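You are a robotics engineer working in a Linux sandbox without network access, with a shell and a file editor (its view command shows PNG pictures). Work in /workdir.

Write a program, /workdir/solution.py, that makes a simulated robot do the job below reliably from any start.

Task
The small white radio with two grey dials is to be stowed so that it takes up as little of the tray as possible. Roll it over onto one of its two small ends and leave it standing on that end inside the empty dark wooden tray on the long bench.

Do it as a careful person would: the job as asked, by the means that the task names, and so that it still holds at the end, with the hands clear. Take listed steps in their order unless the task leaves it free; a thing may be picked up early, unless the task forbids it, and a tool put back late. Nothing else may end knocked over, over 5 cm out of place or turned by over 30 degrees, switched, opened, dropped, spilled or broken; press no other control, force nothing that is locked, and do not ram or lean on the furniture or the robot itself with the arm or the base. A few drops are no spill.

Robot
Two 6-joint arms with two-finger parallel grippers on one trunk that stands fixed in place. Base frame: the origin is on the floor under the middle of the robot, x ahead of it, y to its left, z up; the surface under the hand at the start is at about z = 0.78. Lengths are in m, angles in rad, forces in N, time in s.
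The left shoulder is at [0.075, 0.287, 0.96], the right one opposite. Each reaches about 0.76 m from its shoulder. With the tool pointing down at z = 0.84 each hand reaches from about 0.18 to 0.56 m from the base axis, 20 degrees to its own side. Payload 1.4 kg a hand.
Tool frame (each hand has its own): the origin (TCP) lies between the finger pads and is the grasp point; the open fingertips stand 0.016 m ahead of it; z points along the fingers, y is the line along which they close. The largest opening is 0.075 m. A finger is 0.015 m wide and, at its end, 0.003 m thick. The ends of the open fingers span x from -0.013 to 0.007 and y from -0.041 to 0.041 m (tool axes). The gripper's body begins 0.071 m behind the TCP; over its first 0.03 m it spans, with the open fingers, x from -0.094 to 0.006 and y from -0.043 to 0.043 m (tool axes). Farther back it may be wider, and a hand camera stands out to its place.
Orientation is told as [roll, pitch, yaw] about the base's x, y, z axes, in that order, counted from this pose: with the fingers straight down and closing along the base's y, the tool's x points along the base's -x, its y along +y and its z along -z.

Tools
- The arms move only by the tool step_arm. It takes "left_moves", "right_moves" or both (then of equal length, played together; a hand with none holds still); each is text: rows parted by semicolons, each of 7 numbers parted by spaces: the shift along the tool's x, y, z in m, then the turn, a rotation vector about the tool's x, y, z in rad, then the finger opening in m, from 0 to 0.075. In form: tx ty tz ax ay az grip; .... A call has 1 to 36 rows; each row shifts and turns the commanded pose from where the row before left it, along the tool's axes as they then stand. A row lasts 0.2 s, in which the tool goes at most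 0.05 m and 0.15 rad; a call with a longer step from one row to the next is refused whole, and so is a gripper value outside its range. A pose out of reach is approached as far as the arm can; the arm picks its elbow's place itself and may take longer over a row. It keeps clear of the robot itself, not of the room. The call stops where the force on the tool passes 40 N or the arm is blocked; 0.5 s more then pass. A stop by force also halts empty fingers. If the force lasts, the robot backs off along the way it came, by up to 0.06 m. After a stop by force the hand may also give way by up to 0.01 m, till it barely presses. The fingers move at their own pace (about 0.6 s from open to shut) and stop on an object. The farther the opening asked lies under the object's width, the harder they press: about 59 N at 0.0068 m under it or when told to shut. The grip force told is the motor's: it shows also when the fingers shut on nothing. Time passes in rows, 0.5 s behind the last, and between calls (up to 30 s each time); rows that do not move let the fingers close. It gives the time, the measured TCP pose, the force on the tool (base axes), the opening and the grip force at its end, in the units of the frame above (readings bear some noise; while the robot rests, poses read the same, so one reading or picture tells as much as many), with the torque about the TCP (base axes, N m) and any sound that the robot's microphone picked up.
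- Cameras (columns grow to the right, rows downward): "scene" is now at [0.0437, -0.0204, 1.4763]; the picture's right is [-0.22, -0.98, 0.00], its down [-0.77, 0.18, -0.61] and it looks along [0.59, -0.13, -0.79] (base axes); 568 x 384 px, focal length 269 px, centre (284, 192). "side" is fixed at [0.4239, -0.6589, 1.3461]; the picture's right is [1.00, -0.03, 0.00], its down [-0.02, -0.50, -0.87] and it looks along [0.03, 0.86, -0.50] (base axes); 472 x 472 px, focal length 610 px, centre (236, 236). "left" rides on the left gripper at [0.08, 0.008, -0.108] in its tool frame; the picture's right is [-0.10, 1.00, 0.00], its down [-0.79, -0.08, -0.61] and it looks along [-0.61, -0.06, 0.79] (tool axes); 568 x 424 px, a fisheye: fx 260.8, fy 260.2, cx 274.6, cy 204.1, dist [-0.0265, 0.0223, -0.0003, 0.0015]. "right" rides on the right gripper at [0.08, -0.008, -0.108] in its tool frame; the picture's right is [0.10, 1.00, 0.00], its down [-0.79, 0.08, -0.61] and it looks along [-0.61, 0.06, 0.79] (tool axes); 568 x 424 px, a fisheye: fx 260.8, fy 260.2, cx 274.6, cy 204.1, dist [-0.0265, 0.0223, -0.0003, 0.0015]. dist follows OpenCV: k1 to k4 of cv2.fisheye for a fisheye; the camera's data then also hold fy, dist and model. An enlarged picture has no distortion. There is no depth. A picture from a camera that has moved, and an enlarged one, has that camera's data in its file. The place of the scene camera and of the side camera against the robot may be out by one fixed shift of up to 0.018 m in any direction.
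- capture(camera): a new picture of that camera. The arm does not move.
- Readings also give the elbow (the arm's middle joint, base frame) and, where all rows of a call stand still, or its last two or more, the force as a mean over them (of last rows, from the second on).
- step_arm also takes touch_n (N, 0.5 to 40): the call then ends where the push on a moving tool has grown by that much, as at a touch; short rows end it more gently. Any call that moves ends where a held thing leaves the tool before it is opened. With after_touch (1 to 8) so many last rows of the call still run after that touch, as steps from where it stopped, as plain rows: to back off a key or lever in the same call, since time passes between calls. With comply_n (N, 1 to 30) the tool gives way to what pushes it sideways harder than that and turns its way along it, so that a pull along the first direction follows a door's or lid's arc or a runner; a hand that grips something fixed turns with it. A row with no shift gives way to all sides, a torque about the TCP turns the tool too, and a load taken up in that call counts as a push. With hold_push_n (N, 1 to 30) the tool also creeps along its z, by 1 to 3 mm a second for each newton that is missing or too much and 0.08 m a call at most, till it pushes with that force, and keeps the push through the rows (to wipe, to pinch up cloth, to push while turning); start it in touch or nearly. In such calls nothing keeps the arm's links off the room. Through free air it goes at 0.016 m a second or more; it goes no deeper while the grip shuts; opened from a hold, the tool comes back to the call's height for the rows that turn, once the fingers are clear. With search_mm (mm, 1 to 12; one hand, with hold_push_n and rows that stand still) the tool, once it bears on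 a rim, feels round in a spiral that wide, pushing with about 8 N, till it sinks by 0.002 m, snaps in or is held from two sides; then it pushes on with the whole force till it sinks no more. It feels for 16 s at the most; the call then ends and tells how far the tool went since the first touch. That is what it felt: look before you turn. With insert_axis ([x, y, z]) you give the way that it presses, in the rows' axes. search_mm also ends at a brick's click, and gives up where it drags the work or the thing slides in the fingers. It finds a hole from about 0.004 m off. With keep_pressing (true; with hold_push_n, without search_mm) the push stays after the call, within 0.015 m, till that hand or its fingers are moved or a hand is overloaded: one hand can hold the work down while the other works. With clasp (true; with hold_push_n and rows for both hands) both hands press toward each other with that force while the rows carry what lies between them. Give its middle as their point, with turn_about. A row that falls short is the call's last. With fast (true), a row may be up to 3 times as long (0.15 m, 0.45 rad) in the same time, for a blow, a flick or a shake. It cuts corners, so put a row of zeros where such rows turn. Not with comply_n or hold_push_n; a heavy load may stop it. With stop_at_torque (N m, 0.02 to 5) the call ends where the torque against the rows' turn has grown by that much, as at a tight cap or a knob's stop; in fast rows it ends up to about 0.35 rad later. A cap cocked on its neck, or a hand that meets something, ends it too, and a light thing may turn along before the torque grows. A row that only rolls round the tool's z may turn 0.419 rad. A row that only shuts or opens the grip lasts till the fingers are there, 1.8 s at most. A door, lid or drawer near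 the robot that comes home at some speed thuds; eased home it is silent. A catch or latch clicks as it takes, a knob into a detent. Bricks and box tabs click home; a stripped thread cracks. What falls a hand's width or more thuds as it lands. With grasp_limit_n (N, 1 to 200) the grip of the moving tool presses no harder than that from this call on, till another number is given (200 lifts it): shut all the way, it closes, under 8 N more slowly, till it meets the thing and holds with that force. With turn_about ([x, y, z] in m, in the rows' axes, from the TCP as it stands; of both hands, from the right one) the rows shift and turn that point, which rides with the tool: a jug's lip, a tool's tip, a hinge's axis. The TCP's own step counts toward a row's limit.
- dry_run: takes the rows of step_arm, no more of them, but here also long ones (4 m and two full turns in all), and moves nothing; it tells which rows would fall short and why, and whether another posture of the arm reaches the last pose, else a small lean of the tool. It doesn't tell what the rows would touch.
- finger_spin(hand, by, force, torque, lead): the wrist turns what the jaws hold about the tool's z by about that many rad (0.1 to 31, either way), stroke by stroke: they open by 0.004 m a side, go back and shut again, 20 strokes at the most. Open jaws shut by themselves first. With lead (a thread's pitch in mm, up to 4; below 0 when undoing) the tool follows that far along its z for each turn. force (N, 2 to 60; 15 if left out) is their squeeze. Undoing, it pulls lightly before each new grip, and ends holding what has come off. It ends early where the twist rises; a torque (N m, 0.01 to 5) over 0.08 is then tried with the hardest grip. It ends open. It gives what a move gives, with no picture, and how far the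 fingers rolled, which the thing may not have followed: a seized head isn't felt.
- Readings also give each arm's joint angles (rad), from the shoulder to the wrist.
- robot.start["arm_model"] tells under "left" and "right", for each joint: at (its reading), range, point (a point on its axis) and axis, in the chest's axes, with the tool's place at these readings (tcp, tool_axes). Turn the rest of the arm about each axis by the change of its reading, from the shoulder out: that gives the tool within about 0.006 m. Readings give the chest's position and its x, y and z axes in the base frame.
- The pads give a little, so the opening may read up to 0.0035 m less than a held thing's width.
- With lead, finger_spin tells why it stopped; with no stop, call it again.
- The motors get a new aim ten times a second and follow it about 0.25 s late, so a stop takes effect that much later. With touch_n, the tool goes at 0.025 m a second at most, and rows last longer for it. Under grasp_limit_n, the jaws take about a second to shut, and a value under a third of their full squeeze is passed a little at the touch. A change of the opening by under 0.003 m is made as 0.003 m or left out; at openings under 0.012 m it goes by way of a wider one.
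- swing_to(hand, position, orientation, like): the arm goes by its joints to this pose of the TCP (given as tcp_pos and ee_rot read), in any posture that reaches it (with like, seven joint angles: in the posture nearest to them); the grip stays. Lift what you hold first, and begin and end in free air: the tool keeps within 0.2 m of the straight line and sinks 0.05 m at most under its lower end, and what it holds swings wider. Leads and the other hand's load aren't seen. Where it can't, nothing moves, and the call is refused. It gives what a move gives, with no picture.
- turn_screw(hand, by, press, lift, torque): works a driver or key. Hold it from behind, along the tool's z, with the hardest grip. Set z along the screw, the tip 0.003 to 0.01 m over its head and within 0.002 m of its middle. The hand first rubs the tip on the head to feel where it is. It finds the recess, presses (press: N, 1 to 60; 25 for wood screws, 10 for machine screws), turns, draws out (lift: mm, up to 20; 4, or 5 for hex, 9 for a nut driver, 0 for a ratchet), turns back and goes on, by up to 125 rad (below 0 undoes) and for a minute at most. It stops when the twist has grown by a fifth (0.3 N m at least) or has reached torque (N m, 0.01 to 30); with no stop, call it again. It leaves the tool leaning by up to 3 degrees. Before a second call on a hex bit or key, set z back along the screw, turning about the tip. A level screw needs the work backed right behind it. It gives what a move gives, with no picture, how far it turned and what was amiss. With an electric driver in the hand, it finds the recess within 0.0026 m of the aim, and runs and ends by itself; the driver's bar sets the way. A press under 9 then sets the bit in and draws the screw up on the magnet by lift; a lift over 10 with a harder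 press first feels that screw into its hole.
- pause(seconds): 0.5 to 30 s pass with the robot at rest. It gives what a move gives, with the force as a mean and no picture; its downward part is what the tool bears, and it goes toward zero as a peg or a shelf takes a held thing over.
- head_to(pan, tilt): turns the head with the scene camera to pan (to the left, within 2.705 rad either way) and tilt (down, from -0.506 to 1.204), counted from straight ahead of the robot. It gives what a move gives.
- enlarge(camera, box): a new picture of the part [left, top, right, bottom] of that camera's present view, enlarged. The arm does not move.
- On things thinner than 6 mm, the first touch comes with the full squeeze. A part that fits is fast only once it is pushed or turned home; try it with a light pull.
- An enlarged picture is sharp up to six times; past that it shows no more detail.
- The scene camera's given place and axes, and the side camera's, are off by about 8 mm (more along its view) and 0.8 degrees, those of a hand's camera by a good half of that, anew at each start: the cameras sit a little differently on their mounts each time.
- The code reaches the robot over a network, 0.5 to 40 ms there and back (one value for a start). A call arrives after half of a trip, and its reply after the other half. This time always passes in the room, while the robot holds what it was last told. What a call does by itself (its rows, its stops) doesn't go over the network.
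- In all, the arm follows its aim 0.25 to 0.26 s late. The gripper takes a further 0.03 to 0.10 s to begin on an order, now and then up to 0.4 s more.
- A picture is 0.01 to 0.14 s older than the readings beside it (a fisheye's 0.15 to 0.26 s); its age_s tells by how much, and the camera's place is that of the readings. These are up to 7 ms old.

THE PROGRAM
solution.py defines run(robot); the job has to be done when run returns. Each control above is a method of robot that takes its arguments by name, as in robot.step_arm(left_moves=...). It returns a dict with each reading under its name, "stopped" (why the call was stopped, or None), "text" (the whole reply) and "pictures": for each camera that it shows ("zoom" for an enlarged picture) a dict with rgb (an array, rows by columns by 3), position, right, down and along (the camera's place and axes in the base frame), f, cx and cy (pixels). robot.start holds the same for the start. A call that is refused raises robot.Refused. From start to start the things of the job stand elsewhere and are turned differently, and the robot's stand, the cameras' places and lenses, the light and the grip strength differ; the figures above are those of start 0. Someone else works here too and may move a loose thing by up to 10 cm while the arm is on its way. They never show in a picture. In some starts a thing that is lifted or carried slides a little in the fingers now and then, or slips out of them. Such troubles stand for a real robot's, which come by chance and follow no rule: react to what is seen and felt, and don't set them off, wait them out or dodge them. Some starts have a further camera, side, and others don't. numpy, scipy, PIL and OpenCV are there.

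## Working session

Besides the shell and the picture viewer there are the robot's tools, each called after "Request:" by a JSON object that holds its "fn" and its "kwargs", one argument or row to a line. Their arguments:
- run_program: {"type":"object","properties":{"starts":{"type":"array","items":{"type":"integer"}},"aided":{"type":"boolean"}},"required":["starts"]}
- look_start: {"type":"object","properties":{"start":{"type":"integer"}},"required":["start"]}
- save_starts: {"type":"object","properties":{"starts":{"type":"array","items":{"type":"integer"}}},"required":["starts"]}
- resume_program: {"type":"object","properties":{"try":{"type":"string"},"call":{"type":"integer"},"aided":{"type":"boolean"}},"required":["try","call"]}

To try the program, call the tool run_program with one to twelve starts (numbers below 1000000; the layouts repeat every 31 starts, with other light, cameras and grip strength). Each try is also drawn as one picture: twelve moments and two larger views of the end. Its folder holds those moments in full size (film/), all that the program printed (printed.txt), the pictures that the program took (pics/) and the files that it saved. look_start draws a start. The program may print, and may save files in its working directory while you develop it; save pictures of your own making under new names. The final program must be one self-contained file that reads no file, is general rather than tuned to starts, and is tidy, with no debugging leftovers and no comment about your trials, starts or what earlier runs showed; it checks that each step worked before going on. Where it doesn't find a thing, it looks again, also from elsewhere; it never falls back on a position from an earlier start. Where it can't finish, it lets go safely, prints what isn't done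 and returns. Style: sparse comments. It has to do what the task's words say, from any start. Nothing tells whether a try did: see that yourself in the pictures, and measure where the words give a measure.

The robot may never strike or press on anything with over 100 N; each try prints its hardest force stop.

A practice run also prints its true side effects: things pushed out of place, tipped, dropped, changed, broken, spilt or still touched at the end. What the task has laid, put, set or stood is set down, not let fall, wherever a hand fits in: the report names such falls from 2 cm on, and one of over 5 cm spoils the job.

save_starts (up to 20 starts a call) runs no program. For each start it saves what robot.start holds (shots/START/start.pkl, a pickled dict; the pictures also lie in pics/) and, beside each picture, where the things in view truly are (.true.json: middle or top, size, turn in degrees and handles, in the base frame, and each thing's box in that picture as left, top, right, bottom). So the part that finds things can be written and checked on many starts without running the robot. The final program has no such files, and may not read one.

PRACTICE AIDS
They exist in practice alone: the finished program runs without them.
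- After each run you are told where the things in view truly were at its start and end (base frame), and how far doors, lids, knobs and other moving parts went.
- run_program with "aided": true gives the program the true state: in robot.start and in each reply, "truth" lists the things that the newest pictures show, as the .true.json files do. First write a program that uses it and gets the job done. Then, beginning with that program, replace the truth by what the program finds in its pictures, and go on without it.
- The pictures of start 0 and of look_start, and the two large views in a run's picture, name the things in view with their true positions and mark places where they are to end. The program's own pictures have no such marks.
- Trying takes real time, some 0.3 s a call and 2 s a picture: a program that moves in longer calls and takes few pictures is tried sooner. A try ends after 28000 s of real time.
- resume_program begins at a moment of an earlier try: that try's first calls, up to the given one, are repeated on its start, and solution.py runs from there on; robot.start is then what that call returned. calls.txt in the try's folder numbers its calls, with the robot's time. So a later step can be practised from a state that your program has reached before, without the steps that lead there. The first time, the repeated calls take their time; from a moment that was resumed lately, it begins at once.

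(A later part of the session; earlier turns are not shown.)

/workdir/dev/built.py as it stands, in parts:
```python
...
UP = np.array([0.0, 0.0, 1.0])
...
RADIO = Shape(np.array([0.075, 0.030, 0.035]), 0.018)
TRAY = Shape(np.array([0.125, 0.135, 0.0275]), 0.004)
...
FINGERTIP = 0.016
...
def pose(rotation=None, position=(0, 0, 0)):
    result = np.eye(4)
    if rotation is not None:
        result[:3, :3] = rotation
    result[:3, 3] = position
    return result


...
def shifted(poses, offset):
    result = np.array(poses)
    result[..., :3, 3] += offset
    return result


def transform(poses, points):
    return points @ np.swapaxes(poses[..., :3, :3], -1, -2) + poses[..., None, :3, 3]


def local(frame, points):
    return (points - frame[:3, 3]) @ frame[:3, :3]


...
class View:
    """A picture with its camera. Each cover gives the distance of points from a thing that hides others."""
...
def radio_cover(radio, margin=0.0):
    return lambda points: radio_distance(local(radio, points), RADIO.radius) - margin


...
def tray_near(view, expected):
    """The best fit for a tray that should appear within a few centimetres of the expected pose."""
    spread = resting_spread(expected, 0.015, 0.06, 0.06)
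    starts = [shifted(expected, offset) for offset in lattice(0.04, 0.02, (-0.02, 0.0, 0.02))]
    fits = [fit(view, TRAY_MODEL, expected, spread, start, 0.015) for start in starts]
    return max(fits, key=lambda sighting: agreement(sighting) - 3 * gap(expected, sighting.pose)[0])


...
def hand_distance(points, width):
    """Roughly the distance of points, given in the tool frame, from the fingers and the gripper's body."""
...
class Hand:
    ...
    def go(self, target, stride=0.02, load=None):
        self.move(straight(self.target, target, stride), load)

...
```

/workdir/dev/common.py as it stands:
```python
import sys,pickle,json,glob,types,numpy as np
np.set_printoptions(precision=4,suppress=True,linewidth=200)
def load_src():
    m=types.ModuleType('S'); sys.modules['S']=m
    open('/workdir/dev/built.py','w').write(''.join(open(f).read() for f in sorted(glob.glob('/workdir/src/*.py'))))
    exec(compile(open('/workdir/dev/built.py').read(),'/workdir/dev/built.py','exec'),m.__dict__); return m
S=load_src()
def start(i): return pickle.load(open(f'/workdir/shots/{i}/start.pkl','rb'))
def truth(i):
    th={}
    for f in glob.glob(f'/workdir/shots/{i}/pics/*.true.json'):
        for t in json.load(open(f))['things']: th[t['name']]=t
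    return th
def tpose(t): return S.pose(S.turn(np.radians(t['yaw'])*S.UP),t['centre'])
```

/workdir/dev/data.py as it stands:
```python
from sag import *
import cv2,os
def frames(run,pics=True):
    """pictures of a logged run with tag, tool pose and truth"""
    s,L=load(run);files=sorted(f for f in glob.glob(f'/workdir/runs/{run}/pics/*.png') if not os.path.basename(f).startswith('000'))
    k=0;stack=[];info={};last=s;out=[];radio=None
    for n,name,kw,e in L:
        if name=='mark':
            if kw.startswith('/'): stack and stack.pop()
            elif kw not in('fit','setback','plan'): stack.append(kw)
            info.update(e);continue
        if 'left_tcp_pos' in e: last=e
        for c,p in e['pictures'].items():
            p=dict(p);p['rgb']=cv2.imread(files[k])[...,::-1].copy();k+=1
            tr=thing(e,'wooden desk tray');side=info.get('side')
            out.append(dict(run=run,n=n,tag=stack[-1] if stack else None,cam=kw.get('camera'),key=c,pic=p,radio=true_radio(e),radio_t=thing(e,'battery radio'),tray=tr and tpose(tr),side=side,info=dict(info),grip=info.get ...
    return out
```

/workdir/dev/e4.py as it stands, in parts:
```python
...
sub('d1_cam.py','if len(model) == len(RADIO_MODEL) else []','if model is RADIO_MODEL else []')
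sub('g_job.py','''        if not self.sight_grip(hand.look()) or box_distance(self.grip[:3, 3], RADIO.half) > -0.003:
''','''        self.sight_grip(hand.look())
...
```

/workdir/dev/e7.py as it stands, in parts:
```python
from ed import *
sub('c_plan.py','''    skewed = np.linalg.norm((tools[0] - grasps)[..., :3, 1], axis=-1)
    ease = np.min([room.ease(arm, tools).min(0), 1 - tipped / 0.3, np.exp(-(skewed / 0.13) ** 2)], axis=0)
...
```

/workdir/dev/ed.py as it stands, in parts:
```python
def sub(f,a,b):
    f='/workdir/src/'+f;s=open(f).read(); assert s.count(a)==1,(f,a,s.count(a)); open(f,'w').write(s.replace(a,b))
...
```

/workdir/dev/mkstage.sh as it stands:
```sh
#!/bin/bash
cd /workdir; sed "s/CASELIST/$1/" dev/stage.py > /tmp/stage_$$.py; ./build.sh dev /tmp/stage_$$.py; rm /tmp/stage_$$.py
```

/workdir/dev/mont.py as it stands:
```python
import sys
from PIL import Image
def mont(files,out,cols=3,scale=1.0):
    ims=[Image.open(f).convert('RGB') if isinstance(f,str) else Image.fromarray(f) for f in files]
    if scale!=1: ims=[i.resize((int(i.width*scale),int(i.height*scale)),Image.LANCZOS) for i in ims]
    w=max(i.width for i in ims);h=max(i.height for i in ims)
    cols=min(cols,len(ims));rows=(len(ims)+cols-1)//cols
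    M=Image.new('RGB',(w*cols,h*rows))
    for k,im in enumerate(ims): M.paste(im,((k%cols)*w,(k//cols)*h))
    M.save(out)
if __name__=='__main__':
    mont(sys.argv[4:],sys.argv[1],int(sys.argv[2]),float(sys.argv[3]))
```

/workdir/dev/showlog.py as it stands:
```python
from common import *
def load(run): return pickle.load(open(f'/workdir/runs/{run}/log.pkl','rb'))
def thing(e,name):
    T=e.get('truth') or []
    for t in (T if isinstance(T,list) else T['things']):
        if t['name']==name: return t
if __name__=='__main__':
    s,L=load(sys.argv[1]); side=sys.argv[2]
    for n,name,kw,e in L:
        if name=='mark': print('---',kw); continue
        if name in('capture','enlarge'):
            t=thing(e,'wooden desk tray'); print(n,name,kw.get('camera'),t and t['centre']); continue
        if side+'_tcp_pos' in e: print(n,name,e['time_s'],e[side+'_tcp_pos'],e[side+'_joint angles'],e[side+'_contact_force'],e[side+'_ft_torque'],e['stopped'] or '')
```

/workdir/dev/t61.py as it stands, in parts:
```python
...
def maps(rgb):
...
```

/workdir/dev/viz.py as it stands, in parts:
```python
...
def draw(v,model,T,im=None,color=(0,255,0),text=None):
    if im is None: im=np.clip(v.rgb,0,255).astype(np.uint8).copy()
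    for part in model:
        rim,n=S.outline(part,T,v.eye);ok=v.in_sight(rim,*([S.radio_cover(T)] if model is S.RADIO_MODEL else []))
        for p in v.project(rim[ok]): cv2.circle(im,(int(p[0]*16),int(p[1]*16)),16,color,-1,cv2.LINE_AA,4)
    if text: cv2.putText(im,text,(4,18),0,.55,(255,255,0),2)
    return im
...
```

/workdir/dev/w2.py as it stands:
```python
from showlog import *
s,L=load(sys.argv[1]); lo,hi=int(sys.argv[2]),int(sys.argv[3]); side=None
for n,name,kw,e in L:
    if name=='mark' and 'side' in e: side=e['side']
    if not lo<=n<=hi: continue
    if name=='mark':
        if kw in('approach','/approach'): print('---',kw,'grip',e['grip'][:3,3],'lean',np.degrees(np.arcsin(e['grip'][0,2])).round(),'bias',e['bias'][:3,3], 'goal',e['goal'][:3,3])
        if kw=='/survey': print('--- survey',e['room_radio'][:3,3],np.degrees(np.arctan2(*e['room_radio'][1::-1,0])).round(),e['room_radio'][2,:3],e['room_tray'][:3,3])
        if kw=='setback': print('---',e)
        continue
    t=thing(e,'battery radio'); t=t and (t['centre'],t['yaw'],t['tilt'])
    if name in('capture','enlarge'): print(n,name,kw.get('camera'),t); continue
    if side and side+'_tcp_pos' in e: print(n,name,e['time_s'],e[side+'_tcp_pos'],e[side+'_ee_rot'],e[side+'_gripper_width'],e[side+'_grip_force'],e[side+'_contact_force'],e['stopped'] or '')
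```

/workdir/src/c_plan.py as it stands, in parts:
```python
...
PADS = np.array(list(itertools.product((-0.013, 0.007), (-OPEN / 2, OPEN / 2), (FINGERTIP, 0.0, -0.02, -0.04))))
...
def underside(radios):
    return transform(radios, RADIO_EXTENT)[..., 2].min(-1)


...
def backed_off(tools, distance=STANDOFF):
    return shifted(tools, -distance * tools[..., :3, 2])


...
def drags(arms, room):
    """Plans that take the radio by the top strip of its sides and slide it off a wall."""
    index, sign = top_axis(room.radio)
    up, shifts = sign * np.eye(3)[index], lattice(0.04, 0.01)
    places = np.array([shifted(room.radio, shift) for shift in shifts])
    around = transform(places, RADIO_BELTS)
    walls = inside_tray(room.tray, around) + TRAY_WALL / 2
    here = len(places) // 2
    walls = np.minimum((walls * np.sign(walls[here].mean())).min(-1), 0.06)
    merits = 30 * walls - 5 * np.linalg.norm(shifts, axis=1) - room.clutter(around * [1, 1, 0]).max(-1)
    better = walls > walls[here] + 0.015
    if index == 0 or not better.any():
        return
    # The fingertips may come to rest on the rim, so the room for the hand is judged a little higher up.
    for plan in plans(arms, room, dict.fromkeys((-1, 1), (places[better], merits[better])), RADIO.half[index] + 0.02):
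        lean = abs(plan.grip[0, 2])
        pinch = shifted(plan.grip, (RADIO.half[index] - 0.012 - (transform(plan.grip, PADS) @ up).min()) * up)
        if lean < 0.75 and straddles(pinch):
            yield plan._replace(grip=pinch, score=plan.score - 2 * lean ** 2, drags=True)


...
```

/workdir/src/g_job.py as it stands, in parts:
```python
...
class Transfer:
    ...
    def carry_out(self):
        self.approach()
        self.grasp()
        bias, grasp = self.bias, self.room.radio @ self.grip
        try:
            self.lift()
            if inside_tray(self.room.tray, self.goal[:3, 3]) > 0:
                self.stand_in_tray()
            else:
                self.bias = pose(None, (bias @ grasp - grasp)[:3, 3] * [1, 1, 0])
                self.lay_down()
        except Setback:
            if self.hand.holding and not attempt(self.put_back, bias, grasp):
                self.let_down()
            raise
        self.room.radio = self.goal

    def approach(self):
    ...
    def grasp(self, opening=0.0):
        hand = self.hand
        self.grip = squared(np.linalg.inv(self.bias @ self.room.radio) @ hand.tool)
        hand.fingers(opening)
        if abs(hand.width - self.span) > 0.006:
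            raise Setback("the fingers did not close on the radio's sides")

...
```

```bash
cd /workdir/dev && python w2.py 041_start28 54 108 | cut -c1-170; python w2.py 041_start3 57 77 | cut -c1-170; ls ../runs/041_start28/pics | grep -E "(left|right).png" | tr '\n' ' '
```

```text
54 enlarge scene ([0.317, 0.102, 0.819], -103.0, 0)
--- survey [0.3212 0.1024 0.819 ] -103.0 [ 0. -0.  1.] [0.4005 0.0632 0.8075]
--- approach grip [0.     0.     0.0434] lean 30.0 bias [0. 0. 0.] goal [0.3612 0.0724 0.819 ]
55 step_arm 105.0 [0.3303, 0.143, 0.9745] [0.002, 0.523, 1.348] 0.075 0.0 [1.4, -0.3, 1.6] 
56 pause 107.0 [0.3301, 0.1428, 0.9744] [0.003, 0.524, 1.346] 0.075 0.1 [-0.1, -0.2, 1.7] 
57 capture left ([0.317, 0.102, 0.819], -103.0, 0)
58 step_arm 108.4 [0.325, 0.138, 0.9439] [0.026, 0.506, 1.358] 0.075 0.0 [1.3, 0.9, 3.1] 
59 capture left ([0.317, 0.102, 0.819], -103.0, 0)
60 step_arm 110.0 [0.3216, 0.1209, 0.9159] [0.03, 0.504, 1.359] 0.075 0.2 [-0.6, 0.5, 1.8] 
61 capture left ([0.317, 0.102, 0.819], -103.0, 0)
62 step_arm 112.7 [0.3138, 0.094, 0.8683] [0.031, 0.504, 1.362] 0.075 0.0 [0.1, 0.9, 1.6] 
63 capture left ([0.317, 0.102, 0.819], -103.0, 0)
--- /approach grip [0.     0.     0.0434] lean 30.0 bias [-0.0144  0.0129  0.0082] goal [0.3612 0.0724 0.819 ]
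64 step_arm 114.5 [0.3135, 0.0937, 0.8682] [0.031, 0.504, 1.36] 0.04 0.0 [-0.3, 1.0, 1.8] 
--- {'why': "the fingers did not close on the radio's sides"}
65 step_arm 115.9 [0.3134, 0.0932, 0.8683] [0.031, 0.504, 1.36] 0.075 0.2 [-1.0, 0.3, 2.1] 
66 step_arm 118.6 [0.325, 0.1333, 0.9411] [0.031, 0.504, 1.363] 0.075 0.1 [1.1, -0.6, -3.4] 
67 step_arm 119.8 [0.3269, 0.1401, 0.9838] [0.03, 0.506, 1.362] 0.075 0.1 [-3.5, -0.8, -3.1] 
68 step_arm 125.2 [0.2642, 0.4245, 1.0098] [0.002, -0.005, 0.552] 0.075 0.0 [1.2, -0.6, 0.6] 
69 head_to 126.2 [0.2641, 0.4245, 1.0097] [0.002, -0.005, 0.552] 0.075 0.1 [0.2, -1.3, 0.4] 
70 capture scene ([0.317, 0.102, 0.819], -103.0, 0)
71 enlarge scene ([0.317, 0.102, 0.819], -103.0, 0)
--- survey [0.3212 0.1024 0.819 ] -103.0 [-0. -0.  1.] [0.4005 0.0632 0.8075]
--- approach grip [0.     0.     0.0434] lean 30.0 bias [0. 0. 0.] goal [0.3612 0.0724 0.819 ]
72 step_arm 140.3 [0.3308, 0.1431, 0.9742] [0.004, 0.524, 1.351] 0.075 0.1 [1.5, 0.0, 1.5] 
73 pause 142.4 [0.3307, 0.1431, 0.9741] [0.004, 0.524, 1.351] 0.075 0.0 [1.6, 0.0, 1.4] 
74 capture left ([0.317, 0.102, 0.819], -103.0, 0)
75 step_arm 143.8 [0.3246, 0.1369, 0.9424] [0.033, 0.506, 1.367] 0.075 0.2 [-4.9, 0.2, -0.2] 
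76 capture left ([0.317, 0.102, 0.819], -103.0, 0)
77 step_arm 145.7 [0.3196, 0.1203, 0.9143] [0.037, 0.504, 1.365] 0.075 0.1 [-3.1, 0.6, 0.8] 
78 capture left ([0.317, 0.102, 0.819], -103.0, 0)
79 step_arm 148.4 [0.3132, 0.0932, 0.8677] [0.037, 0.503, 1.365] 0.075 0.0 [2.1, 1.0, 0.9] 
80 capture left ([0.317, 0.102, 0.819], -103.0, 0)
--- /approach grip [0.     0.     0.0434] lean 30.0 bias [-0.013   0.0132  0.007 ] goal [0.3612 0.0724 0.819 ]
81 step_arm 150.2 [0.3148, 0.0928, 0.868] [0.028, 0.504, 1.361] 0.04 0.1 [1.3, 0.8, 0.0] 
--- {'why': "the fingers did not close on the radio's sides"}
82 step_arm 151.5 [0.3147, 0.0929, 0.8679] [0.028, 0.504, 1.361] 0.075 0.2 [-0.2, 0.8, 1.1] 
83 step_arm 154.2 [0.3235, 0.1324, 0.9414] [0.039, 0.504, 1.367] 0.075 0.1 [0.0, 0.1, -1.7] 
84 step_arm 155.4 [0.3252, 0.1391, 0.9854] [0.039, 0.504, 1.368] 0.075 0.1 [-1.4, -0.3, -3.3] 
85 step_arm 160.7 [0.2647, 0.4235, 1.01] [0.003, -0.003, 0.55] 0.075 0.0 [0.2, -1.8, 0.0] 
86 head_to 161.7 [0.2647, 0.4235, 1.01] [0.003, -0.003, 0.55] 0.075 0.0 [-0.7, -1.0, -1.7] 
87 capture scene ([0.315, 0.102, 0.819], -103.0, 0)
88 enlarge scene ([0.315, 0.102, 0.819], -103.0, 0)
--- survey [0.3193 0.1027 0.819 ] -103.0 [0. 0. 1.] [0.4002 0.0634 0.8075]
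--- approach grip [0.     0.     0.0405] lean -25.0 bias [0. 0. 0.] goal [0.3593 0.0727 0.819 ]
89 step_arm 175.8 [0.3105, 0.0684, 0.9756] [0.0, -0.438, 1.342] 0.0747 0.1 [-0.1, 1.3, 1.6] 
90 pause 177.8 [0.3102, 0.0688, 0.9754] [0.0, -0.438, 1.344] 0.0747 0.0 [-1.8, -1.6, -0.9] 
91 capture right ([0.315, 0.102, 0.819], -103.0, 0)
92 step_arm 179.2 [0.2962, 0.0744, 0.9408] [0.044, -0.484, 1.311] 0.0747 0.0 [3.5, 4.2, 1.5] 
93 step_arm 179.9 [0.2966, 0.0745, 0.9424] [0.042, -0.487, 1.311] 0.0747 0.1 [1.4, 2.1, 0.0] 
94 capture right ([0.315, 0.102, 0.819], -103.0, 0)
95 step_arm 181.3 [0.302, 0.0851, 0.9182] [0.037, -0.49, 1.307] 0.0747 0.0 [-2.7, -4.1, 0.5] 
96 capture right ([0.315, 0.102, 0.819], -103.0, 0)
97 step_arm 183.9 [0.3035, 0.1103, 0.8642] [0.045, -0.485, 1.309] 0.0747 0.1 [-1.0, -4.1, 0.2] 
98 capture right ([0.315, 0.102, 0.819], -103.0, 0)
--- /approach grip [0.     0.     0.0405] lean -25.0 bias [-0.0387  0.0613  0.0124] goal [0.3593 0.0727 0.819 ]
99 step_arm 185.7 [0.3045, 0.1102, 0.8641] [0.04, -0.485, 1.309] 0.0598 55.1 [-2.6, -4.7, -0.4] 
100 step_arm 186.8 [0.3058, 0.1105, 0.8672] [0.038, -0.487, 1.307] 0.0598 54.9 [-1.7, -1.7, -8.3] 
101 step_arm 190.0 [0.3437, 0.0827, 0.8658] [0.042, -0.496, 1.307] 0.0598 55.7 [-1.8, -1.2, -4.4] 
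102 step_arm 191.9 [0.3431, 0.0829, 0.8641] [0.037, -0.492, 1.311] 0.0598 55.1 [3.7, 6.4, 3.3] 
103 step_arm 193.2 [0.3431, 0.0826, 0.8637] [0.038, -0.491, 1.309] 0.0747 0.1 [-0.5, -0.4, 1.4] 
104 step_arm 197.2 [0.3366, 0.04, 0.9999] [0.042, -0.48, 1.309] 0.0747 0.0 [0.7, 0.4, -2.5] 
105 step_arm 198.3 [0.3359, 0.0337, 1.0449] [0.038, -0.484, 1.308] 0.0747 0.0 [-4.4, -4.4, -3.6] 
106 step_arm 203.5 [0.2633, -0.4276, 1.009] [-0.002, 0.0, -0.553] 0.0747 0.2 [0.1, -0.9, 0.2] 
107 head_to 204.5 [0.2631, -0.4275, 1.0091] [-0.002, 0.002, -0.553] 0.0747 0.1 [1.8, -0.3, 0.3] 
108 capture scene ([0.35, 0.076, 0.819], -103.0, 0)
57 enlarge scene ([0.441, 0.066, 0.819], -179.0, 0)
--- survey [0.4423 0.0667 0.819 ] -178.0 [0. 0. 1.] [0.4507 0.1506 0.8075]
--- approach grip [0.     0.     0.0404] lean -20.0 bias [0. 0. 0.] goal [0.4423 0.1067 0.819 ]
58 step_arm 111.4 [0.414, 0.0657, 0.9817] [-0.002, -0.349, 0.03] 0.0749 0.2 [-3.2, 2.3, -1.3] 
59 pause 113.4 [0.4141, 0.0657, 0.9817] [-0.002, -0.349, 0.03] 0.0749 0.0 [-2.9, 3.1, -0.7] 
60 capture left ([0.441, 0.066, 0.819], -179.0, 0)
61 step_arm 114.7 [0.4113, 0.055, 0.9471] [-0.021, -0.393, 0.012] 0.0749 0.1 [8.3, -5.9, 2.1] 
62 capture left ([0.441, 0.066, 0.819], -179.0, 0)
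63 step_arm 116.1 [0.422, 0.0541, 0.9236] [-0.036, -0.409, 0.015] 0.0749 0.1 [1.4, -2.1, 2.0] 
64 capture left ([0.441, 0.066, 0.819], -179.0, 0)
65 step_arm 118.9 [0.4433, 0.0585, 0.8639] [-0.029, -0.387, 0.019] 0.0749 0.1 [0.5, -1.1, 1.1] 
66 capture left ([0.441, 0.066, 0.819], -179.0, 0)
--- /approach grip [0.     0.     0.0404] lean -20.0 bias [ 0.0293 -0.0169 -0.0092] goal [0.4423 0.1067 0.819 ]
67 step_arm 120.7 [0.4432, 0.058, 0.8634] [-0.032, -0.384, 0.019] 0.0598 50.1 [-3.6, 2.7, 0.7] 
68 step_arm 121.8 [0.4453, 0.0567, 0.8694] [-0.035, -0.391, 0.019] 0.0598 50.7 [-5.9, 3.9, -6.3] 
69 step_arm 124.5 [0.4493, 0.0959, 0.8679] [-0.038, -0.391, 0.024] 0.0598 50.3 [5.1, -2.9, -4.9] 
70 step_arm 126.4 [0.4464, 0.095, 0.8637] [-0.039, -0.389, 0.021] 0.0598 50.3 [0.0, 0.0, 2.1] 
71 step_arm 127.7 [0.4466, 0.0953, 0.8638] [-0.039, -0.389, 0.021] 0.0749 0.1 [1.3, -0.2, 0.4] 
72 step_arm 131.8 [0.4129, 0.0995, 1.0071] [-0.033, -0.377, 0.016] 0.0749 0.1 [0.0, -0.2, -1.3] 
73 step_arm 132.9 [0.4061, 0.0998, 1.052] [-0.031, -0.379, 0.019] 0.0749 0.1 [-5.8, 5.3, -6.1] 
74 step_arm 137.4 [0.265, 0.4258, 1.0116] [0.002, -0.005, 0.546] 0.0749 0.1 [0.9, 0.4, 0.6] 
75 head_to 138.4 [0.265, 0.4258, 1.0115] [0.002, -0.005, 0.546] 0.0749 0.1 [1.7, 0.2, 0.5] 
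76 capture scene ([0.445, 0.104, 0.819], -178.0, 0)
77 enlarge scene ([0.445, 0.104, 0.819], -178.0, 0)
--- survey [0.4451 0.104  0.819 ] -178.0 [-0. -0.  1.] [0.4506 0.1504 0.8075]
--- approach grip [0.   0.   0.01] lean -30.0 bias [0. 0. 0.] goal [0.4752 0.2007 0.859 ]
000_left.png 000_right.png 010_right.png 012_right.png 014_right.png 017_right.png 022_right.png 029_right.png 072_left.png 074_left.png 076_left.png 079_left.png 093_left.png 095_left.png 097_left.png 100_left.png 113_right.png 116_right.png 118_right.png 120_right.png 137_left.png 139_left.png 141_left.png 143_left.png 150_left.png 154_left.png 159_left.png 166_left.png 
```

```bash
cd /workdir/dev && python - <<'EOF'
from ed import *
sub('c_plan.py','''        pinch = shifted(plan.grip, (RADIO.half[index] - 0.012 - (transform(plan.grip, PADS) @ up).min()) * up)
''','''        pinch = shifted(plan.grip, (RADIO.half[index] - 0.007 - backed_off(plan.grip, -FINGERTIP)[:3, 3] @ up) * up)
''')
sub('c_plan.py','''    # The fingertips may come to rest on the rim, so the room for the hand is judged a little higher up.
''','''    # A fingertip may come to rest on the rim, so the room for the hand is judged a little higher up.
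''')
sub('g_job.py','''        self.approach()
        self.grasp(opening=0.04)
''','''        self.approach()
        hand.go(shifted(hand.target, -0.011 * UP), 0.003)
        self.grasp(opening=0.04)
''')
EOF
cd .. && dev/mkstage.sh "('base',0),('base',1)"
```

```text
1481 solution.py
```

Request:
{"fn": "run_program", "kwargs": {
  "starts": [3,28,30,2],
  "aided": true
}}

```text
start 3: the program ran to its end; ended at 241 s after 133 calls; force stops 0; side effects: none; picture: runs/042_start3/film.png
truly, at the start (base frame, m): battery radio middle [0.58, -0.039, 0.815], turned 176.0 degrees; wooden desk tray middle [0.45, 0.15, 0.807], turned 90.0 degrees; battery radio tuning dial middle [0.547, -0.033, 0.858], turned to 0.0 degrees (shut 0.0, open 270.0); visitor badge middle [0.51, -0.28, 0.78], turned -87.0 degrees; battery radio volume dial middle [0.613, -0.039, 0.858], turned to 0.0 degrees (shut 0.0, open 240.0)
truly, at the end (base frame, m): battery radio middle [0.474, 0.2, 0.859], turned -160.0 degrees; wooden desk tray middle [0.45, 0.152, 0.807], turned 90.0 degrees; postal scale tare key middle [0.502, -0.495, 0.81], slid to -0.0 (shut 0.0, open 0.002); battery radio tuning dial middle [0.448, 0.165, 0.892], turned to -0.0 degrees (shut 0.0, open 270.0); taxi receipt middle [0.52, 0.38, 0.781], its own corners [[0.48, 0.412, 0.78], [0.475, 0.355, 0.78], [0.56, 0.348, 0.78], [0.565, 0.405, 0.78]], 100% lying open; battery radio volume dial middle [0.448, 0.165, 0.826], turned to 0.0 degrees (shut 0.0, open 240.0); visitor badge middle [0.51, -0.28, 0.78], turned -87.0 degrees; postal scale middle [0.58, -0.44, 0.799], turned -90.0 degrees; top bench drawer near the plant middle [0.438, 0.33, 0.64], slid to 0.0 (shut 0.0, open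 0.39)
truly, parts that move: battery radio tuning dial turns from 0 (shut) to 270 (open) degrees: 0 at the start, 0 to 0 on the way, -0 at the end; battery radio volume dial turns from 0 (shut) to 240 (open) degrees: 0 at the start, 0 to 0 on the way, 0 at the end; top bench drawer near the plant slides from 0 (shut) to 390 (open) mm: 0 at the start, 0 to 0 on the way, 0 at the end; postal scale tare key slides from 0 (shut) to 2 (open) mm: -0 at the start, -0 to -0 on the way, -0 at the end; two-hole punch lever turns from 0 (shut) to 50 (open) degrees: -0 at the start, -0 to -0 on the way, -0 at the end; heavy stapler lever turns from 0 (shut) to 50 (open) degrees: -0 at the start, -0 to -0 on the way, -0 at the end; middle bench drawer near the plant slides from 0 (shut) to 390 (open) mm: 0 at the start, 0 to 0 on the way, 0 at the end
stage base 1 -0.012
Setback: the radio is no longer where it was.
staged 1 [0.44, 0.146, 0.819] -177.0 0 (2, np.float64(1.0))
staged 2 [0.438, 0.238, 0.819] -180.0 0 tray [0.45, 0.152, 0.807] 90.0 gap at middle -0.0011 call 73
plan left drag 0.96 lean -15 axis (2, np.float64(1.0)) [0.437 0.238 0.819] call 76
plan left tray 0.68 lean -30 axis (2, np.float64(1.0)) [0.446 0.198 0.819] call 97
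Done: the radio stands on its end inside the tray.

start 28: the program ran to its end; ended at 222 s after 116 calls; force stops 0; side effects: none; picture: runs/042_start28/film.png
truly, at the start (base frame, m): battery radio middle [0.565, -0.212, 0.815], turned -145.0 degrees; wooden desk tray middle [0.395, 0.062, 0.807], turned -13.0 degrees; battery radio tuning dial middle [0.536, -0.228, 0.858], turned to 0.0 degrees (shut 0.0, open 270.0); taxi receipt middle [0.52, 0.33, 0.781], its own corners [[0.48, 0.362, 0.78], [0.475, 0.306, 0.78], [0.56, 0.298, 0.78], [0.565, 0.355, 0.78]], 100% lying open; visitor badge middle [0.51, -0.33, 0.78], turned -87.0 degrees; battery radio volume dial middle [0.59, -0.191, 0.858], turned to 0.0 degrees (shut 0.0, open 240.0); top bench drawer near the plant middle [0.438, 0.28, 0.64], slid to 0.0 (shut 0.0, open 0.39); postal scale tare key middle [0.502, -0.545, 0.81], slid to -0.0 (shut 0.0, open 0.002); postal scale middle [0.58, -0.49, 0.799], turned -90.0 degrees
truly, at the end (base frame, m): battery radio middle [0.388, 0.012, 0.859], turned -112.0 degrees; wooden desk tray middle [0.395, 0.062, 0.807], turned -13.0 degrees; postal scale tare key middle [0.502, -0.545, 0.81], slid to -0.0 (shut 0.0, open 0.002); visitor badge middle [0.51, -0.33, 0.78], turned -87.0 degrees; taxi receipt middle [0.52, 0.33, 0.781], its own corners [[0.48, 0.362, 0.78], [0.475, 0.306, 0.78], [0.56, 0.298, 0.78], [0.565, 0.355, 0.78]], 100% lying open; postal scale middle [0.58, -0.49, 0.799], turned -90.0 degrees; battery radio volume dial middle [0.396, 0.055, 0.892], turned to 0.0 degrees (shut 0.0, open 240.0); battery radio tuning dial middle [0.396, 0.055, 0.826], turned to 0.0 degrees (shut 0.0, open 270.0); top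 bench drawer near the plant middle [0.438, 0.28, 0.64], slid to 0.0 (shut 0.0, open 0.39)
truly, parts that move: battery radio tuning dial turns from 0 (shut) to 270 (open) degrees: 0 at the start, 0 to 0 on the way, 0 at the end; battery radio volume dial turns from 0 (shut) to 240 (open) degrees: 0 at the start, 0 to 0 on the way, 0 at the end; top bench drawer near the plant slides from 0 (shut) to 390 (open) mm: 0 at the start, 0 to 0 on the way, 0 at the end; postal scale tare key slides from 0 (shut) to 2 (open) mm: -0 at the start, -0 to -0 on the way, -0 at the end; label printer print key slides from 0 (shut) to 2 (open) mm: -0 at the start, -0 to -0 on the way, -0 at the end; label printer lid turns from 0 (shut) to 95 (open) degrees: -0 at the start, -0 to -0 on the way, -0 at the end; plant leaf turns from -40 (shut) to 40 (open) degrees: -0.1 at the start, -0.1 to -0.1 on the way, -0.1 at the end; middle bench drawer near the plant slides from 0 (shut) to 390 (open) mm: 0 at the start, 0 to 0 on the way, 0 at the end
stage base 1 0.004
staged 1 [0.406, 0.082, 0.819] -101.0 0 (2, np.float64(1.0))
staged 2 [0.327, 0.096, 0.819] -103.0 0 tray [0.395, 0.062, 0.807] -13.0 gap at middle 0.0111 call 57
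plan left drag 0.94 lean 30 axis (2, np.float64(1.0)) [0.331 0.097 0.819] call 60
plan left tray 0.9 lean 30 axis (2, np.float64(1.0)) [0.359 0.067 0.819] call 81
Done: the radio stands on its end inside the tray.

start 30: the program ran to its end; ended at 442 s after 237 calls; force stops 0; side effects: none; picture: runs/042_start30/film.png
truly, at the start (base frame, m): battery radio middle [0.542, 0.005, 0.815], turned -94.0 degrees; wooden desk tray middle [0.327, 0.135, 0.807], turned 180.0 degrees; battery radio volume dial middle [0.541, 0.038, 0.858], turned to -0.0 degrees (shut 0.0, open 240.0); battery radio tuning dial middle [0.537, -0.027, 0.858], turned to -0.0 degrees (shut 0.0, open 270.0); visitor badge middle [0.51, -0.28, 0.78], turned -87.0 degrees; taxi receipt middle [0.52, 0.38, 0.781], its own corners [[0.48, 0.412, 0.78], [0.475, 0.356, 0.78], [0.56, 0.348, 0.78], [0.565, 0.405, 0.78]], 100% lying open; top bench drawer near the plant middle [0.438, 0.33, 0.64], slid to 0.0 (shut 0.0, open 0.39)
truly, at the end (base frame, m): battery radio middle [0.346, 0.191, 0.859], turned 103.0 degrees; wooden desk tray middle [0.327, 0.138, 0.807], turned 180.0 degrees; battery radio tuning dial middle [0.325, 0.229, 0.892], turned to 0.0 degrees (shut 0.0, open 270.0); battery radio volume dial middle [0.325, 0.229, 0.826], turned to 0.0 degrees (shut 0.0, open 240.0); postal scale tare key middle [0.502, -0.495, 0.81], slid to -0.0 (shut 0.0, open 0.002); taxi receipt middle [0.52, 0.38, 0.781], its own corners [[0.48, 0.412, 0.78], [0.475, 0.356, 0.78], [0.56, 0.348, 0.78], [0.565, 0.405, 0.78]], 100% lying open; visitor badge middle [0.51, -0.28, 0.78], turned -87.0 degrees; postal scale middle [0.58, -0.44, 0.799], turned -90.0 degrees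; top bench drawer near the plant middle [0.438, 0.33, 0.64], slid to 0.0 (shut 0.0, open 0.39)
truly, parts that move: battery radio volume dial turns from 0 (shut) to 240 (open) degrees: -0 at the start, -0 to -0 on the way, 0 at the end; battery radio tuning dial turns from 0 (shut) to 270 (open) degrees: -0 at the start, -0 to -0 on the way, 0 at the end; top bench drawer near the plant slides from 0 (shut) to 390 (open) mm: 0 at the start, 0 to 0 on the way, 0 at the end; postal scale tare key slides from 0 (shut) to 2 (open) mm: -0 at the start, -0 to -0 on the way, -0 at the end; two-hole punch lever turns from 0 (shut) to 50 (open) degrees: -0 at the start, -0 to -0 on the way, -0 at the end; middle bench drawer near the plant slides from 0 (shut) to 390 (open) mm: 0 at the start, 0 to 0 on the way, 0 at the end
stage base 0 -0.012
staged 1 [0.316, -0.106, 0.815] 177.0 0 (2, np.float64(1.0))
staged 2 [0.312, -0.029, 0.815] 180.0 0 tray [0.327, 0.135, 0.807] 180.0 gap at middle -0.0009 call 61
plan right drag 0.82 lean -15 axis (2, np.float64(1.0)) [ 0.322 -0.025  0.815] call 64
plan right tray 0.55 lean 20 axis (2, np.float64(1.0)) [ 0.321 -0.062  0.815] call 86
Setback: the radio would not come to stand upright in the tray.
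plan left tray 0.4 lean -20 axis (2, np.float64(1.0)) [ 0.315 -0.059  0.815] call 187
Done: the radio stands on its end inside the tray.

start 2: the program ran to its end; ended at 257 s after 131 calls; force stops 0; side effects: none; picture: runs/042_start2/film.png
truly, at the start (base frame, m): battery radio middle [0.494, -0.135, 0.815], turned 102.0 degrees; wooden desk tray middle [0.311, 0.118, 0.807], turned -87.0 degrees; battery radio volume dial middle [0.504, -0.166, 0.858], turned to 0.0 degrees (shut 0.0, open 240.0); battery radio tuning dial middle [0.49, -0.102, 0.858], turned to 0.0 degrees (shut 0.0, open 270.0); visitor badge middle [0.51, -0.28, 0.78], turned -87.0 degrees; postal scale tare key middle [0.502, -0.495, 0.81], slid to -0.0 (shut 0.0, open 0.002)
truly, at the end (base frame, m): battery radio middle [0.334, 0.147, 0.859], turned -76.0 degrees; wooden desk tray middle [0.311, 0.12, 0.807], turned -87.0 degrees; battery radio volume dial middle [0.327, 0.19, 0.892], turned to 0.0 degrees (shut 0.0, open 240.0); battery radio tuning dial middle [0.327, 0.19, 0.826], turned to 0.0 degrees (shut 0.0, open 270.0); postal scale tare key middle [0.502, -0.495, 0.81], slid to -0.0 (shut 0.0, open 0.002); taxi receipt middle [0.52, 0.38, 0.781], its own corners [[0.48, 0.412, 0.78], [0.475, 0.356, 0.78], [0.56, 0.348, 0.78], [0.565, 0.405, 0.78]], 100% lying open; visitor badge middle [0.51, -0.28, 0.78], turned -87.0 degrees; postal scale middle [0.58, -0.44, 0.799], turned -90.0 degrees; top bench drawer near the plant middle [0.438, 0.33, 0.64], slid to 0.0 (shut 0.0, open 0.39)
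truly, parts that move: battery radio volume dial turns from 0 (shut) to 240 (open) degrees: 0 at the start, 0 to 0 on the way, 0 at the end; battery radio tuning dial turns from 0 (shut) to 270 (open) degrees: 0 at the start, 0 to 0 on the way, 0 at the end; postal scale tare key slides from 0 (shut) to 2 (open) mm: -0 at the start, -0 to -0 on the way, -0 at the end; top bench drawer near the plant slides from 0 (shut) to 390 (open) mm: 0 at the start, 0 to 0 on the way, 0 at the end; label printer print key slides from 0 (shut) to 2 (open) mm: -0 at the start, -0 to -0 on the way, -0 at the end; middle bench drawer near the plant slides from 0 (shut) to 390 (open) mm: 0 at the start, 0 to 0 on the way, 0 at the end
stage base 0 -0.004
Setback: the radio is no longer where it was.
staged 1 [0.311, -0.125, 0.815] 3.0 0 (2, np.float64(1.0))
staged 2 [0.304, -0.037, 0.815] 3.0 0 tray [0.311, 0.118, 0.807] -87.0 gap at middle -0.0005 call 71
plan right drag 0.82 lean 15 axis (2, np.float64(1.0)) [ 0.31  -0.038  0.815] call 74
plan left tray 0.59 lean 20 axis (2, np.float64(1.0)) [ 0.32  -0.078  0.815] call 95
Done: the radio stands on its end inside the tray.
```

```bash
cd /workdir/dev && cat > w3.py <<'EOF'
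from showlog import *
s,L=load(sys.argv[1]); lo,hi=int(sys.argv[2]),int(sys.argv[3]); side=None;tool=None
from scipy.spatial.transform import Rotation
for n,name,kw,e in L:
    if name=='mark' and 'side' in e: side=e['side']
    if name!='mark' and side and side+'_tcp_pos' in e:
        tool=S.pose(Rotation.from_euler('xyz',e[side+'_ee_rot']).as_matrix()@S.TOOL_DOWN,e[side+'_tcp_pos'])
    if name=='mark' and 'room_tray' in e: tray=e['room_tray']
    if not lo<=n<=hi: continue
    if name=='mark':
        if kw=='fit': print('     fit',e['model'],e['sighting'][1].round(2),e['sighting'][2].round(2))
        elif kw=='/sight_tray':
            rel=np.linalg.inv(e['bias']@tray)@tool@np.linalg.inv(e['grip'])
            print('--- sight_tray: rel',rel[:3,3],'tilt',np.degrees(np.arccos(abs(rel[2,0]))).round(1),'under',round(S.underside(rel)+S.TRAY.half[2]-S.TRAY_FLOOR,4),'grip',e['grip'][:3,3],np.degrees(np.arcsin(e['grip'][0,2])).round(1),'bias rot',np.degrees(Rotation.from_matrix(e['bias'][:3,:3]).as_rotvec()).round(1))
        elif kw in('/choose_goal',): print('--- goal',e['goal'][:3,3],np.degrees(np.arccos(min(1,abs(e['goal'][2,0])))).round(1))
        elif kw in('touch_down','roll','cross','put_back','setback'): print('---',kw,e.get('why',''))
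        continue
    t=thing(e,'battery radio'); t=t and (t['centre'],t['yaw'],t['tilt'],t['foot_top_z'])
    if name in('capture','enlarge'): print(n,name,kw.get('camera'),t); continue
EOF
python w3.py 042_start30 86 170 | awk '/fit tray/{c++; if(c%75!=1) next} /fit radio/{r=$0; next} {print}' | cut -c1-200
```

```text
86 enlarge scene ([0.31, -0.066, 0.815], 180.0, 0, [0.78, 0.85])
89 capture right ([0.31, -0.066, 0.815], 180.0, 0, [0.78, 0.85])
91 capture right ([0.31, -0.066, 0.815], 180.0, 0, [0.78, 0.85])
93 capture right ([0.31, -0.066, 0.815], 180.0, 0, [0.78, 0.85])
95 capture right ([0.31, -0.066, 0.815], 180.0, 0, [0.78, 0.85])
99 capture right ([0.308, -0.064, 0.931], 180.0, 8, [0.886, 0.976])
--- goal [0.3394 0.0953 0.859 ] 0.0
--- cross 
103 capture right ([0.341, 0.095, 0.955], -173.0, 31, [0.886, 1.024])
     fit tray [0.52] [0.52]
--- sight_tray: rel [ 0.0138 -0.0434  0.1474] tilt 67.4 under 0.1016 grip [-0.009   0.      0.0081] 20.1 bias rot [ 0.1 -0.4 -0.4]
--- goal [0.3394 0.0953 0.859 ] 0.0
--- roll 
106 capture right ([0.331, 0.091, 0.883], 51.0, 93, [0.806, 0.96])
     fit tray [0.33] [0.]
107 capture scene ([0.33, 0.091, 0.883], 51.0, 93, [0.806, 0.96])
     fit tray [0.32] [0.01]
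--- sight_tray: rel [ 0.0016 -0.0446  0.0888] tilt 1.6 under 0.0362 grip [-0.009   0.      0.0081] 20.1 bias rot [ 0.1 -0.4 -0.4]
--- touch_down 
115 capture right ([0.329, 0.09, 0.861], 58.0, 93, [0.784, 0.938])
     fit tray [0.34] [0.08]
116 capture scene ([0.329, 0.09, 0.861], 58.0, 93, [0.784, 0.938])
     fit tray [0.34] [0.08]
--- sight_tray: rel [ 0.     -0.0463  0.0676] tilt 0.5 under 0.0157 grip [-0.009   0.      0.0081] 20.1 bias rot [ 0.1 -0.4 -0.4]
--- goal [0.3394 0.0953 0.859 ] 0.0
--- roll 
119 capture right ([0.323, 0.082, 0.86], -138.0, 89, [0.784, 0.935])
     fit tray [0.47] [0.15]
120 capture scene ([0.323, 0.082, 0.86], -137.0, 89, [0.784, 0.935])
     fit tray [0.47] [0.15]
--- sight_tray: rel [-0.0061 -0.054   0.0663] tilt 3.1 under 0.0126 grip [-0.009   0.      0.0081] 20.1 bias rot [ 0.1 -0.4 -0.4]
--- touch_down 
128 capture right ([0.328, 0.091, 0.859], 69.0, 90, [0.784, 0.935])
     fit tray [0.35] [0.06]
129 capture scene ([0.328, 0.091, 0.859], 68.0, 90, [0.784, 0.935])
     fit tray [0.36] [0.07]
--- sight_tray: rel [-0.0007 -0.0455  0.0658] tilt 1.1 under 0.0134 grip [-0.009   0.      0.0081] 20.1 bias rot [ 0.1 -0.4 -0.4]
--- goal [0.3394 0.0953 0.859 ] 0.0
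--- roll 
132 capture right ([0.322, 0.083, 0.861], -121.0, 87, [0.784, 0.938])
     fit tray [0.36] [0.08]
133 capture scene ([0.322, 0.083, 0.861], -121.0, 87, [0.784, 0.938])
     fit tray [0.36] [0.08]
--- sight_tray: rel [-0.0057 -0.0532  0.0675] tilt 2.8 under 0.0139 grip [-0.009   0.      0.0081] 20.1 bias rot [ 0.1 -0.4 -0.4]
--- touch_down 
141 capture right ([0.326, 0.09, 0.859], -110.0, 89, [0.784, 0.935])
     fit tray [0.34] [0.08]
142 capture scene ([0.326, 0.09, 0.859], -110.0, 89, [0.784, 0.935])
     fit tray [0.34] [0.08]
--- sight_tray: rel [-0.0018 -0.0456  0.0657] tilt 1.0 under 0.0134 grip [-0.009   0.      0.0081] 20.1 bias rot [ 0.1 -0.4 -0.4]
--- goal [0.3394 0.0953 0.859 ] 0.0
--- roll 
145 capture right ([0.322, 0.083, 0.861], -118.0, 86, [0.784, 0.939])
     fit tray [0.36] [0.08]
146 capture scene ([0.322, 0.083, 0.861], -118.0, 86, [0.784, 0.939])
     fit tray [0.36] [0.07]
--- sight_tray: rel [-0.006  -0.0521  0.0679] tilt 2.6 under 0.0144 grip [-0.009   0.      0.0081] 20.1 bias rot [ 0.1 -0.4 -0.4]
--- touch_down 
154 capture right ([0.327, 0.09, 0.86], -110.0, 89, [0.784, 0.935])
     fit tray [0.35] [0.06]
155 capture scene ([0.327, 0.09, 0.86], -110.0, 89, [0.784, 0.935])
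     fit tray [0.36] [0.08]
--- sight_tray: rel [-0.0014 -0.0456  0.0659] tilt 0.9 under 0.0138 grip [-0.009   0.      0.0081] 20.1 bias rot [ 0.1 -0.4 -0.4]
--- goal [0.3394 0.0953 0.859 ] 0.0
--- roll 
158 capture right ([0.323, 0.082, 0.861], -115.0, 86, [0.784, 0.939])
     fit tray [0.38] [0.05]
159 capture scene ([0.323, 0.082, 0.861], -115.0, 86, [0.784, 0.939])
     fit tray [0.38] [0.05]
--- sight_tray: rel [-0.005  -0.0527  0.0678] tilt 2.4 under 0.0145 grip [-0.009   0.      0.0081] 20.1 bias rot [ 0.1 -0.4 -0.4]
--- touch_down 
167 capture right ([0.328, 0.09, 0.86], -108.0, 89, [0.784, 0.935])
     fit tray [0.35] [0.06]
168 capture scene ([0.328, 0.09, 0.86], -108.0, 89, [0.784, 0.935])
     fit tray [0.35] [0.07]
--- sight_tray: rel [-0.0003 -0.0453  0.0663] tilt 1.3 under 0.0138 grip [-0.009   0.      0.0081] 20.1 bias rot [ 0.1 -0.4 -0.4]
--- setback the radio would not come to stand upright in the tray
--- put_back 
--- cross 
```

```bash
cd /workdir/dev && ls ../runs/042_start30/pics | grep -E "right.png" | tr '\n' ' '; cat viz.py; cat tsight.py
```

```text
000_right.png 010_right.png 015_right.png 017_right.png 022_right.png 028_right.png 036_right.png 084_right.png 087_right.png 089_right.png 092_right.png 110_right.png 112_right.png 114_right.png 116_right.png 121_right.png 126_right.png 130_right.png 140_right.png 144_right.png 153_right.png 157_right.png 166_right.png 170_right.png 179_right.png 183_right.png 192_right.png 199_right.png from data import *
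from mont import mont
def draw(v,model,T,im=None,color=(0,255,0),text=None):
    if im is None: im=np.clip(v.rgb,0,255).astype(np.uint8).copy()
    for part in model:
        rim,n=S.outline(part,T,v.eye);ok=v.in_sight(rim,*([S.radio_cover(T)] if model is S.RADIO_MODEL else []))
        for p in v.project(rim[ok]): cv2.circle(im,(int(p[0]*16),int(p[1]*16)),16,color,-1,cv2.LINE_AA,4)
    if text: cv2.putText(im,text,(4,18),0,.55,(255,255,0),2)
    return im
def err(A,B):
    """position error mm, and rotation (deg, base axes), allowing for the half-turn symmetry"""
    best=None
    for F in (np.eye(4),S.pose(S.turn(np.pi*S.UP))):
        r=Rot.from_matrix((A@F)[:3,:3]@B[:3,:3].T).as_rotvec()
        if best is None or np.linalg.norm(r)<np.linalg.norm(best): best=r
    return np.round((A-B)[:3,3]*1000,1),np.round(np.degrees(best),1)
from viz import *
import time
D=pickle.load(open('sightset.pkl','rb'))
def view_of(d,bias=None):
    tool,width=d['tool'],d['width'];bias=d['bias'] if bias is None else bias
    return S.View(d['pic'],lambda p:S.hand_distance(S.local(tool,p),width),S.tray_cover(bias@d['tray']),correction=-d['slip']*tool[:3,1])
def moved(d):
    return d['true_t'] is not None and np.linalg.norm(np.array(d['true_t']['centre'])-d['radio'][:3,3])>0.04
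def doubt(radio): return 0.035 if S.gap(S.levelled(radio),radio)[1]<0.01 else 0.1
if __name__=='__main__':
    ref=[]
    for d in D:
        v=view_of(d);radio=d['radio'];exp=d['bias']@radio
        fits=[S.fit(v,S.RADIO_MODEL,radio,[0.02]*3+[doubt(radio)]*3,S.shifted(exp,o)) for o in S.lattice(0.014,0.014,(0,))]
        b=max(fits,key=S.conviction);ref.append(tuple(b))
        print(d['run'],d['n'],'moved' if moved(d) else '',b.seen.round(2),b.found.round(2),round(S.conviction(b),2),(b.pose-exp)[:3,3].round(3))
    pickle.dump(ref,open('sightref.pkl','wb'))
```

```bash
cd /workdir/dev && cat > w4.py <<'EOF'
from viz import *
from showlog import load
from PIL import Image
from scipy.spatial.transform import Rotation
run='042_start30'
s,L=load(run)
def pic(name):
    p=json.load(open(f'../runs/{run}/pics/{name}.json')); p['rgb']=np.array(Image.open(f'../runs/{run}/pics/{name}.png').convert('RGB')); return p
cases=[]
for n,name,kw,e in L:
    if name!='mark' and 'right_tcp_pos' in e: tool=S.pose(Rotation.from_euler('xyz',e['right_ee_rot']).as_matrix()@S.TOOL_DOWN,e['right_tcp_pos']);width=e['right_gripper_width']
    if name=='mark' and kw=='sight_tray' and n in(102,105,114,118): cases.append((tool,width,e))
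ims=[]
for (tool,width,e),name in zip(cases,('126_right','130_right','140_right','144_right')):
    v=S.View(pic(name),lambda p:S.hand_distance(S.local(tool,p),width),S.radio_cover(tool@np.linalg.inv(e['grip']),0.003))
    exp=e['bias']@e['room_tray'];f=S.tray_near(v,exp);print(f.seen,f.found,(f.pose-exp)[:3,3])
    im=draw(v,S.TRAY_MODEL,exp,color=(255,0,0));draw(v,S.TRAY_MODEL,f.pose,im)
    ims+= [im,np.dstack([(v.maps['tray']*255).astype(np.uint8)]*3)]
Image.fromarray(np.vstack([np.hstack(ims[0:2]),np.hstack(ims[2:4]),np.hstack(ims[4:6])])).save('m6.png')
EOF
python w4.py
```

```text
[0.5375] [0.5209] [-0.0081  0.0029 -0.0029]
[0.3312] [0.1448] [-0.0056  0.0013  0.0033]
[0.35] [0.1022] [ 0.0014 -0.0005  0.0007]
[0.4625] [0.2362] [-0.0077  0.0038  0.0098]
```

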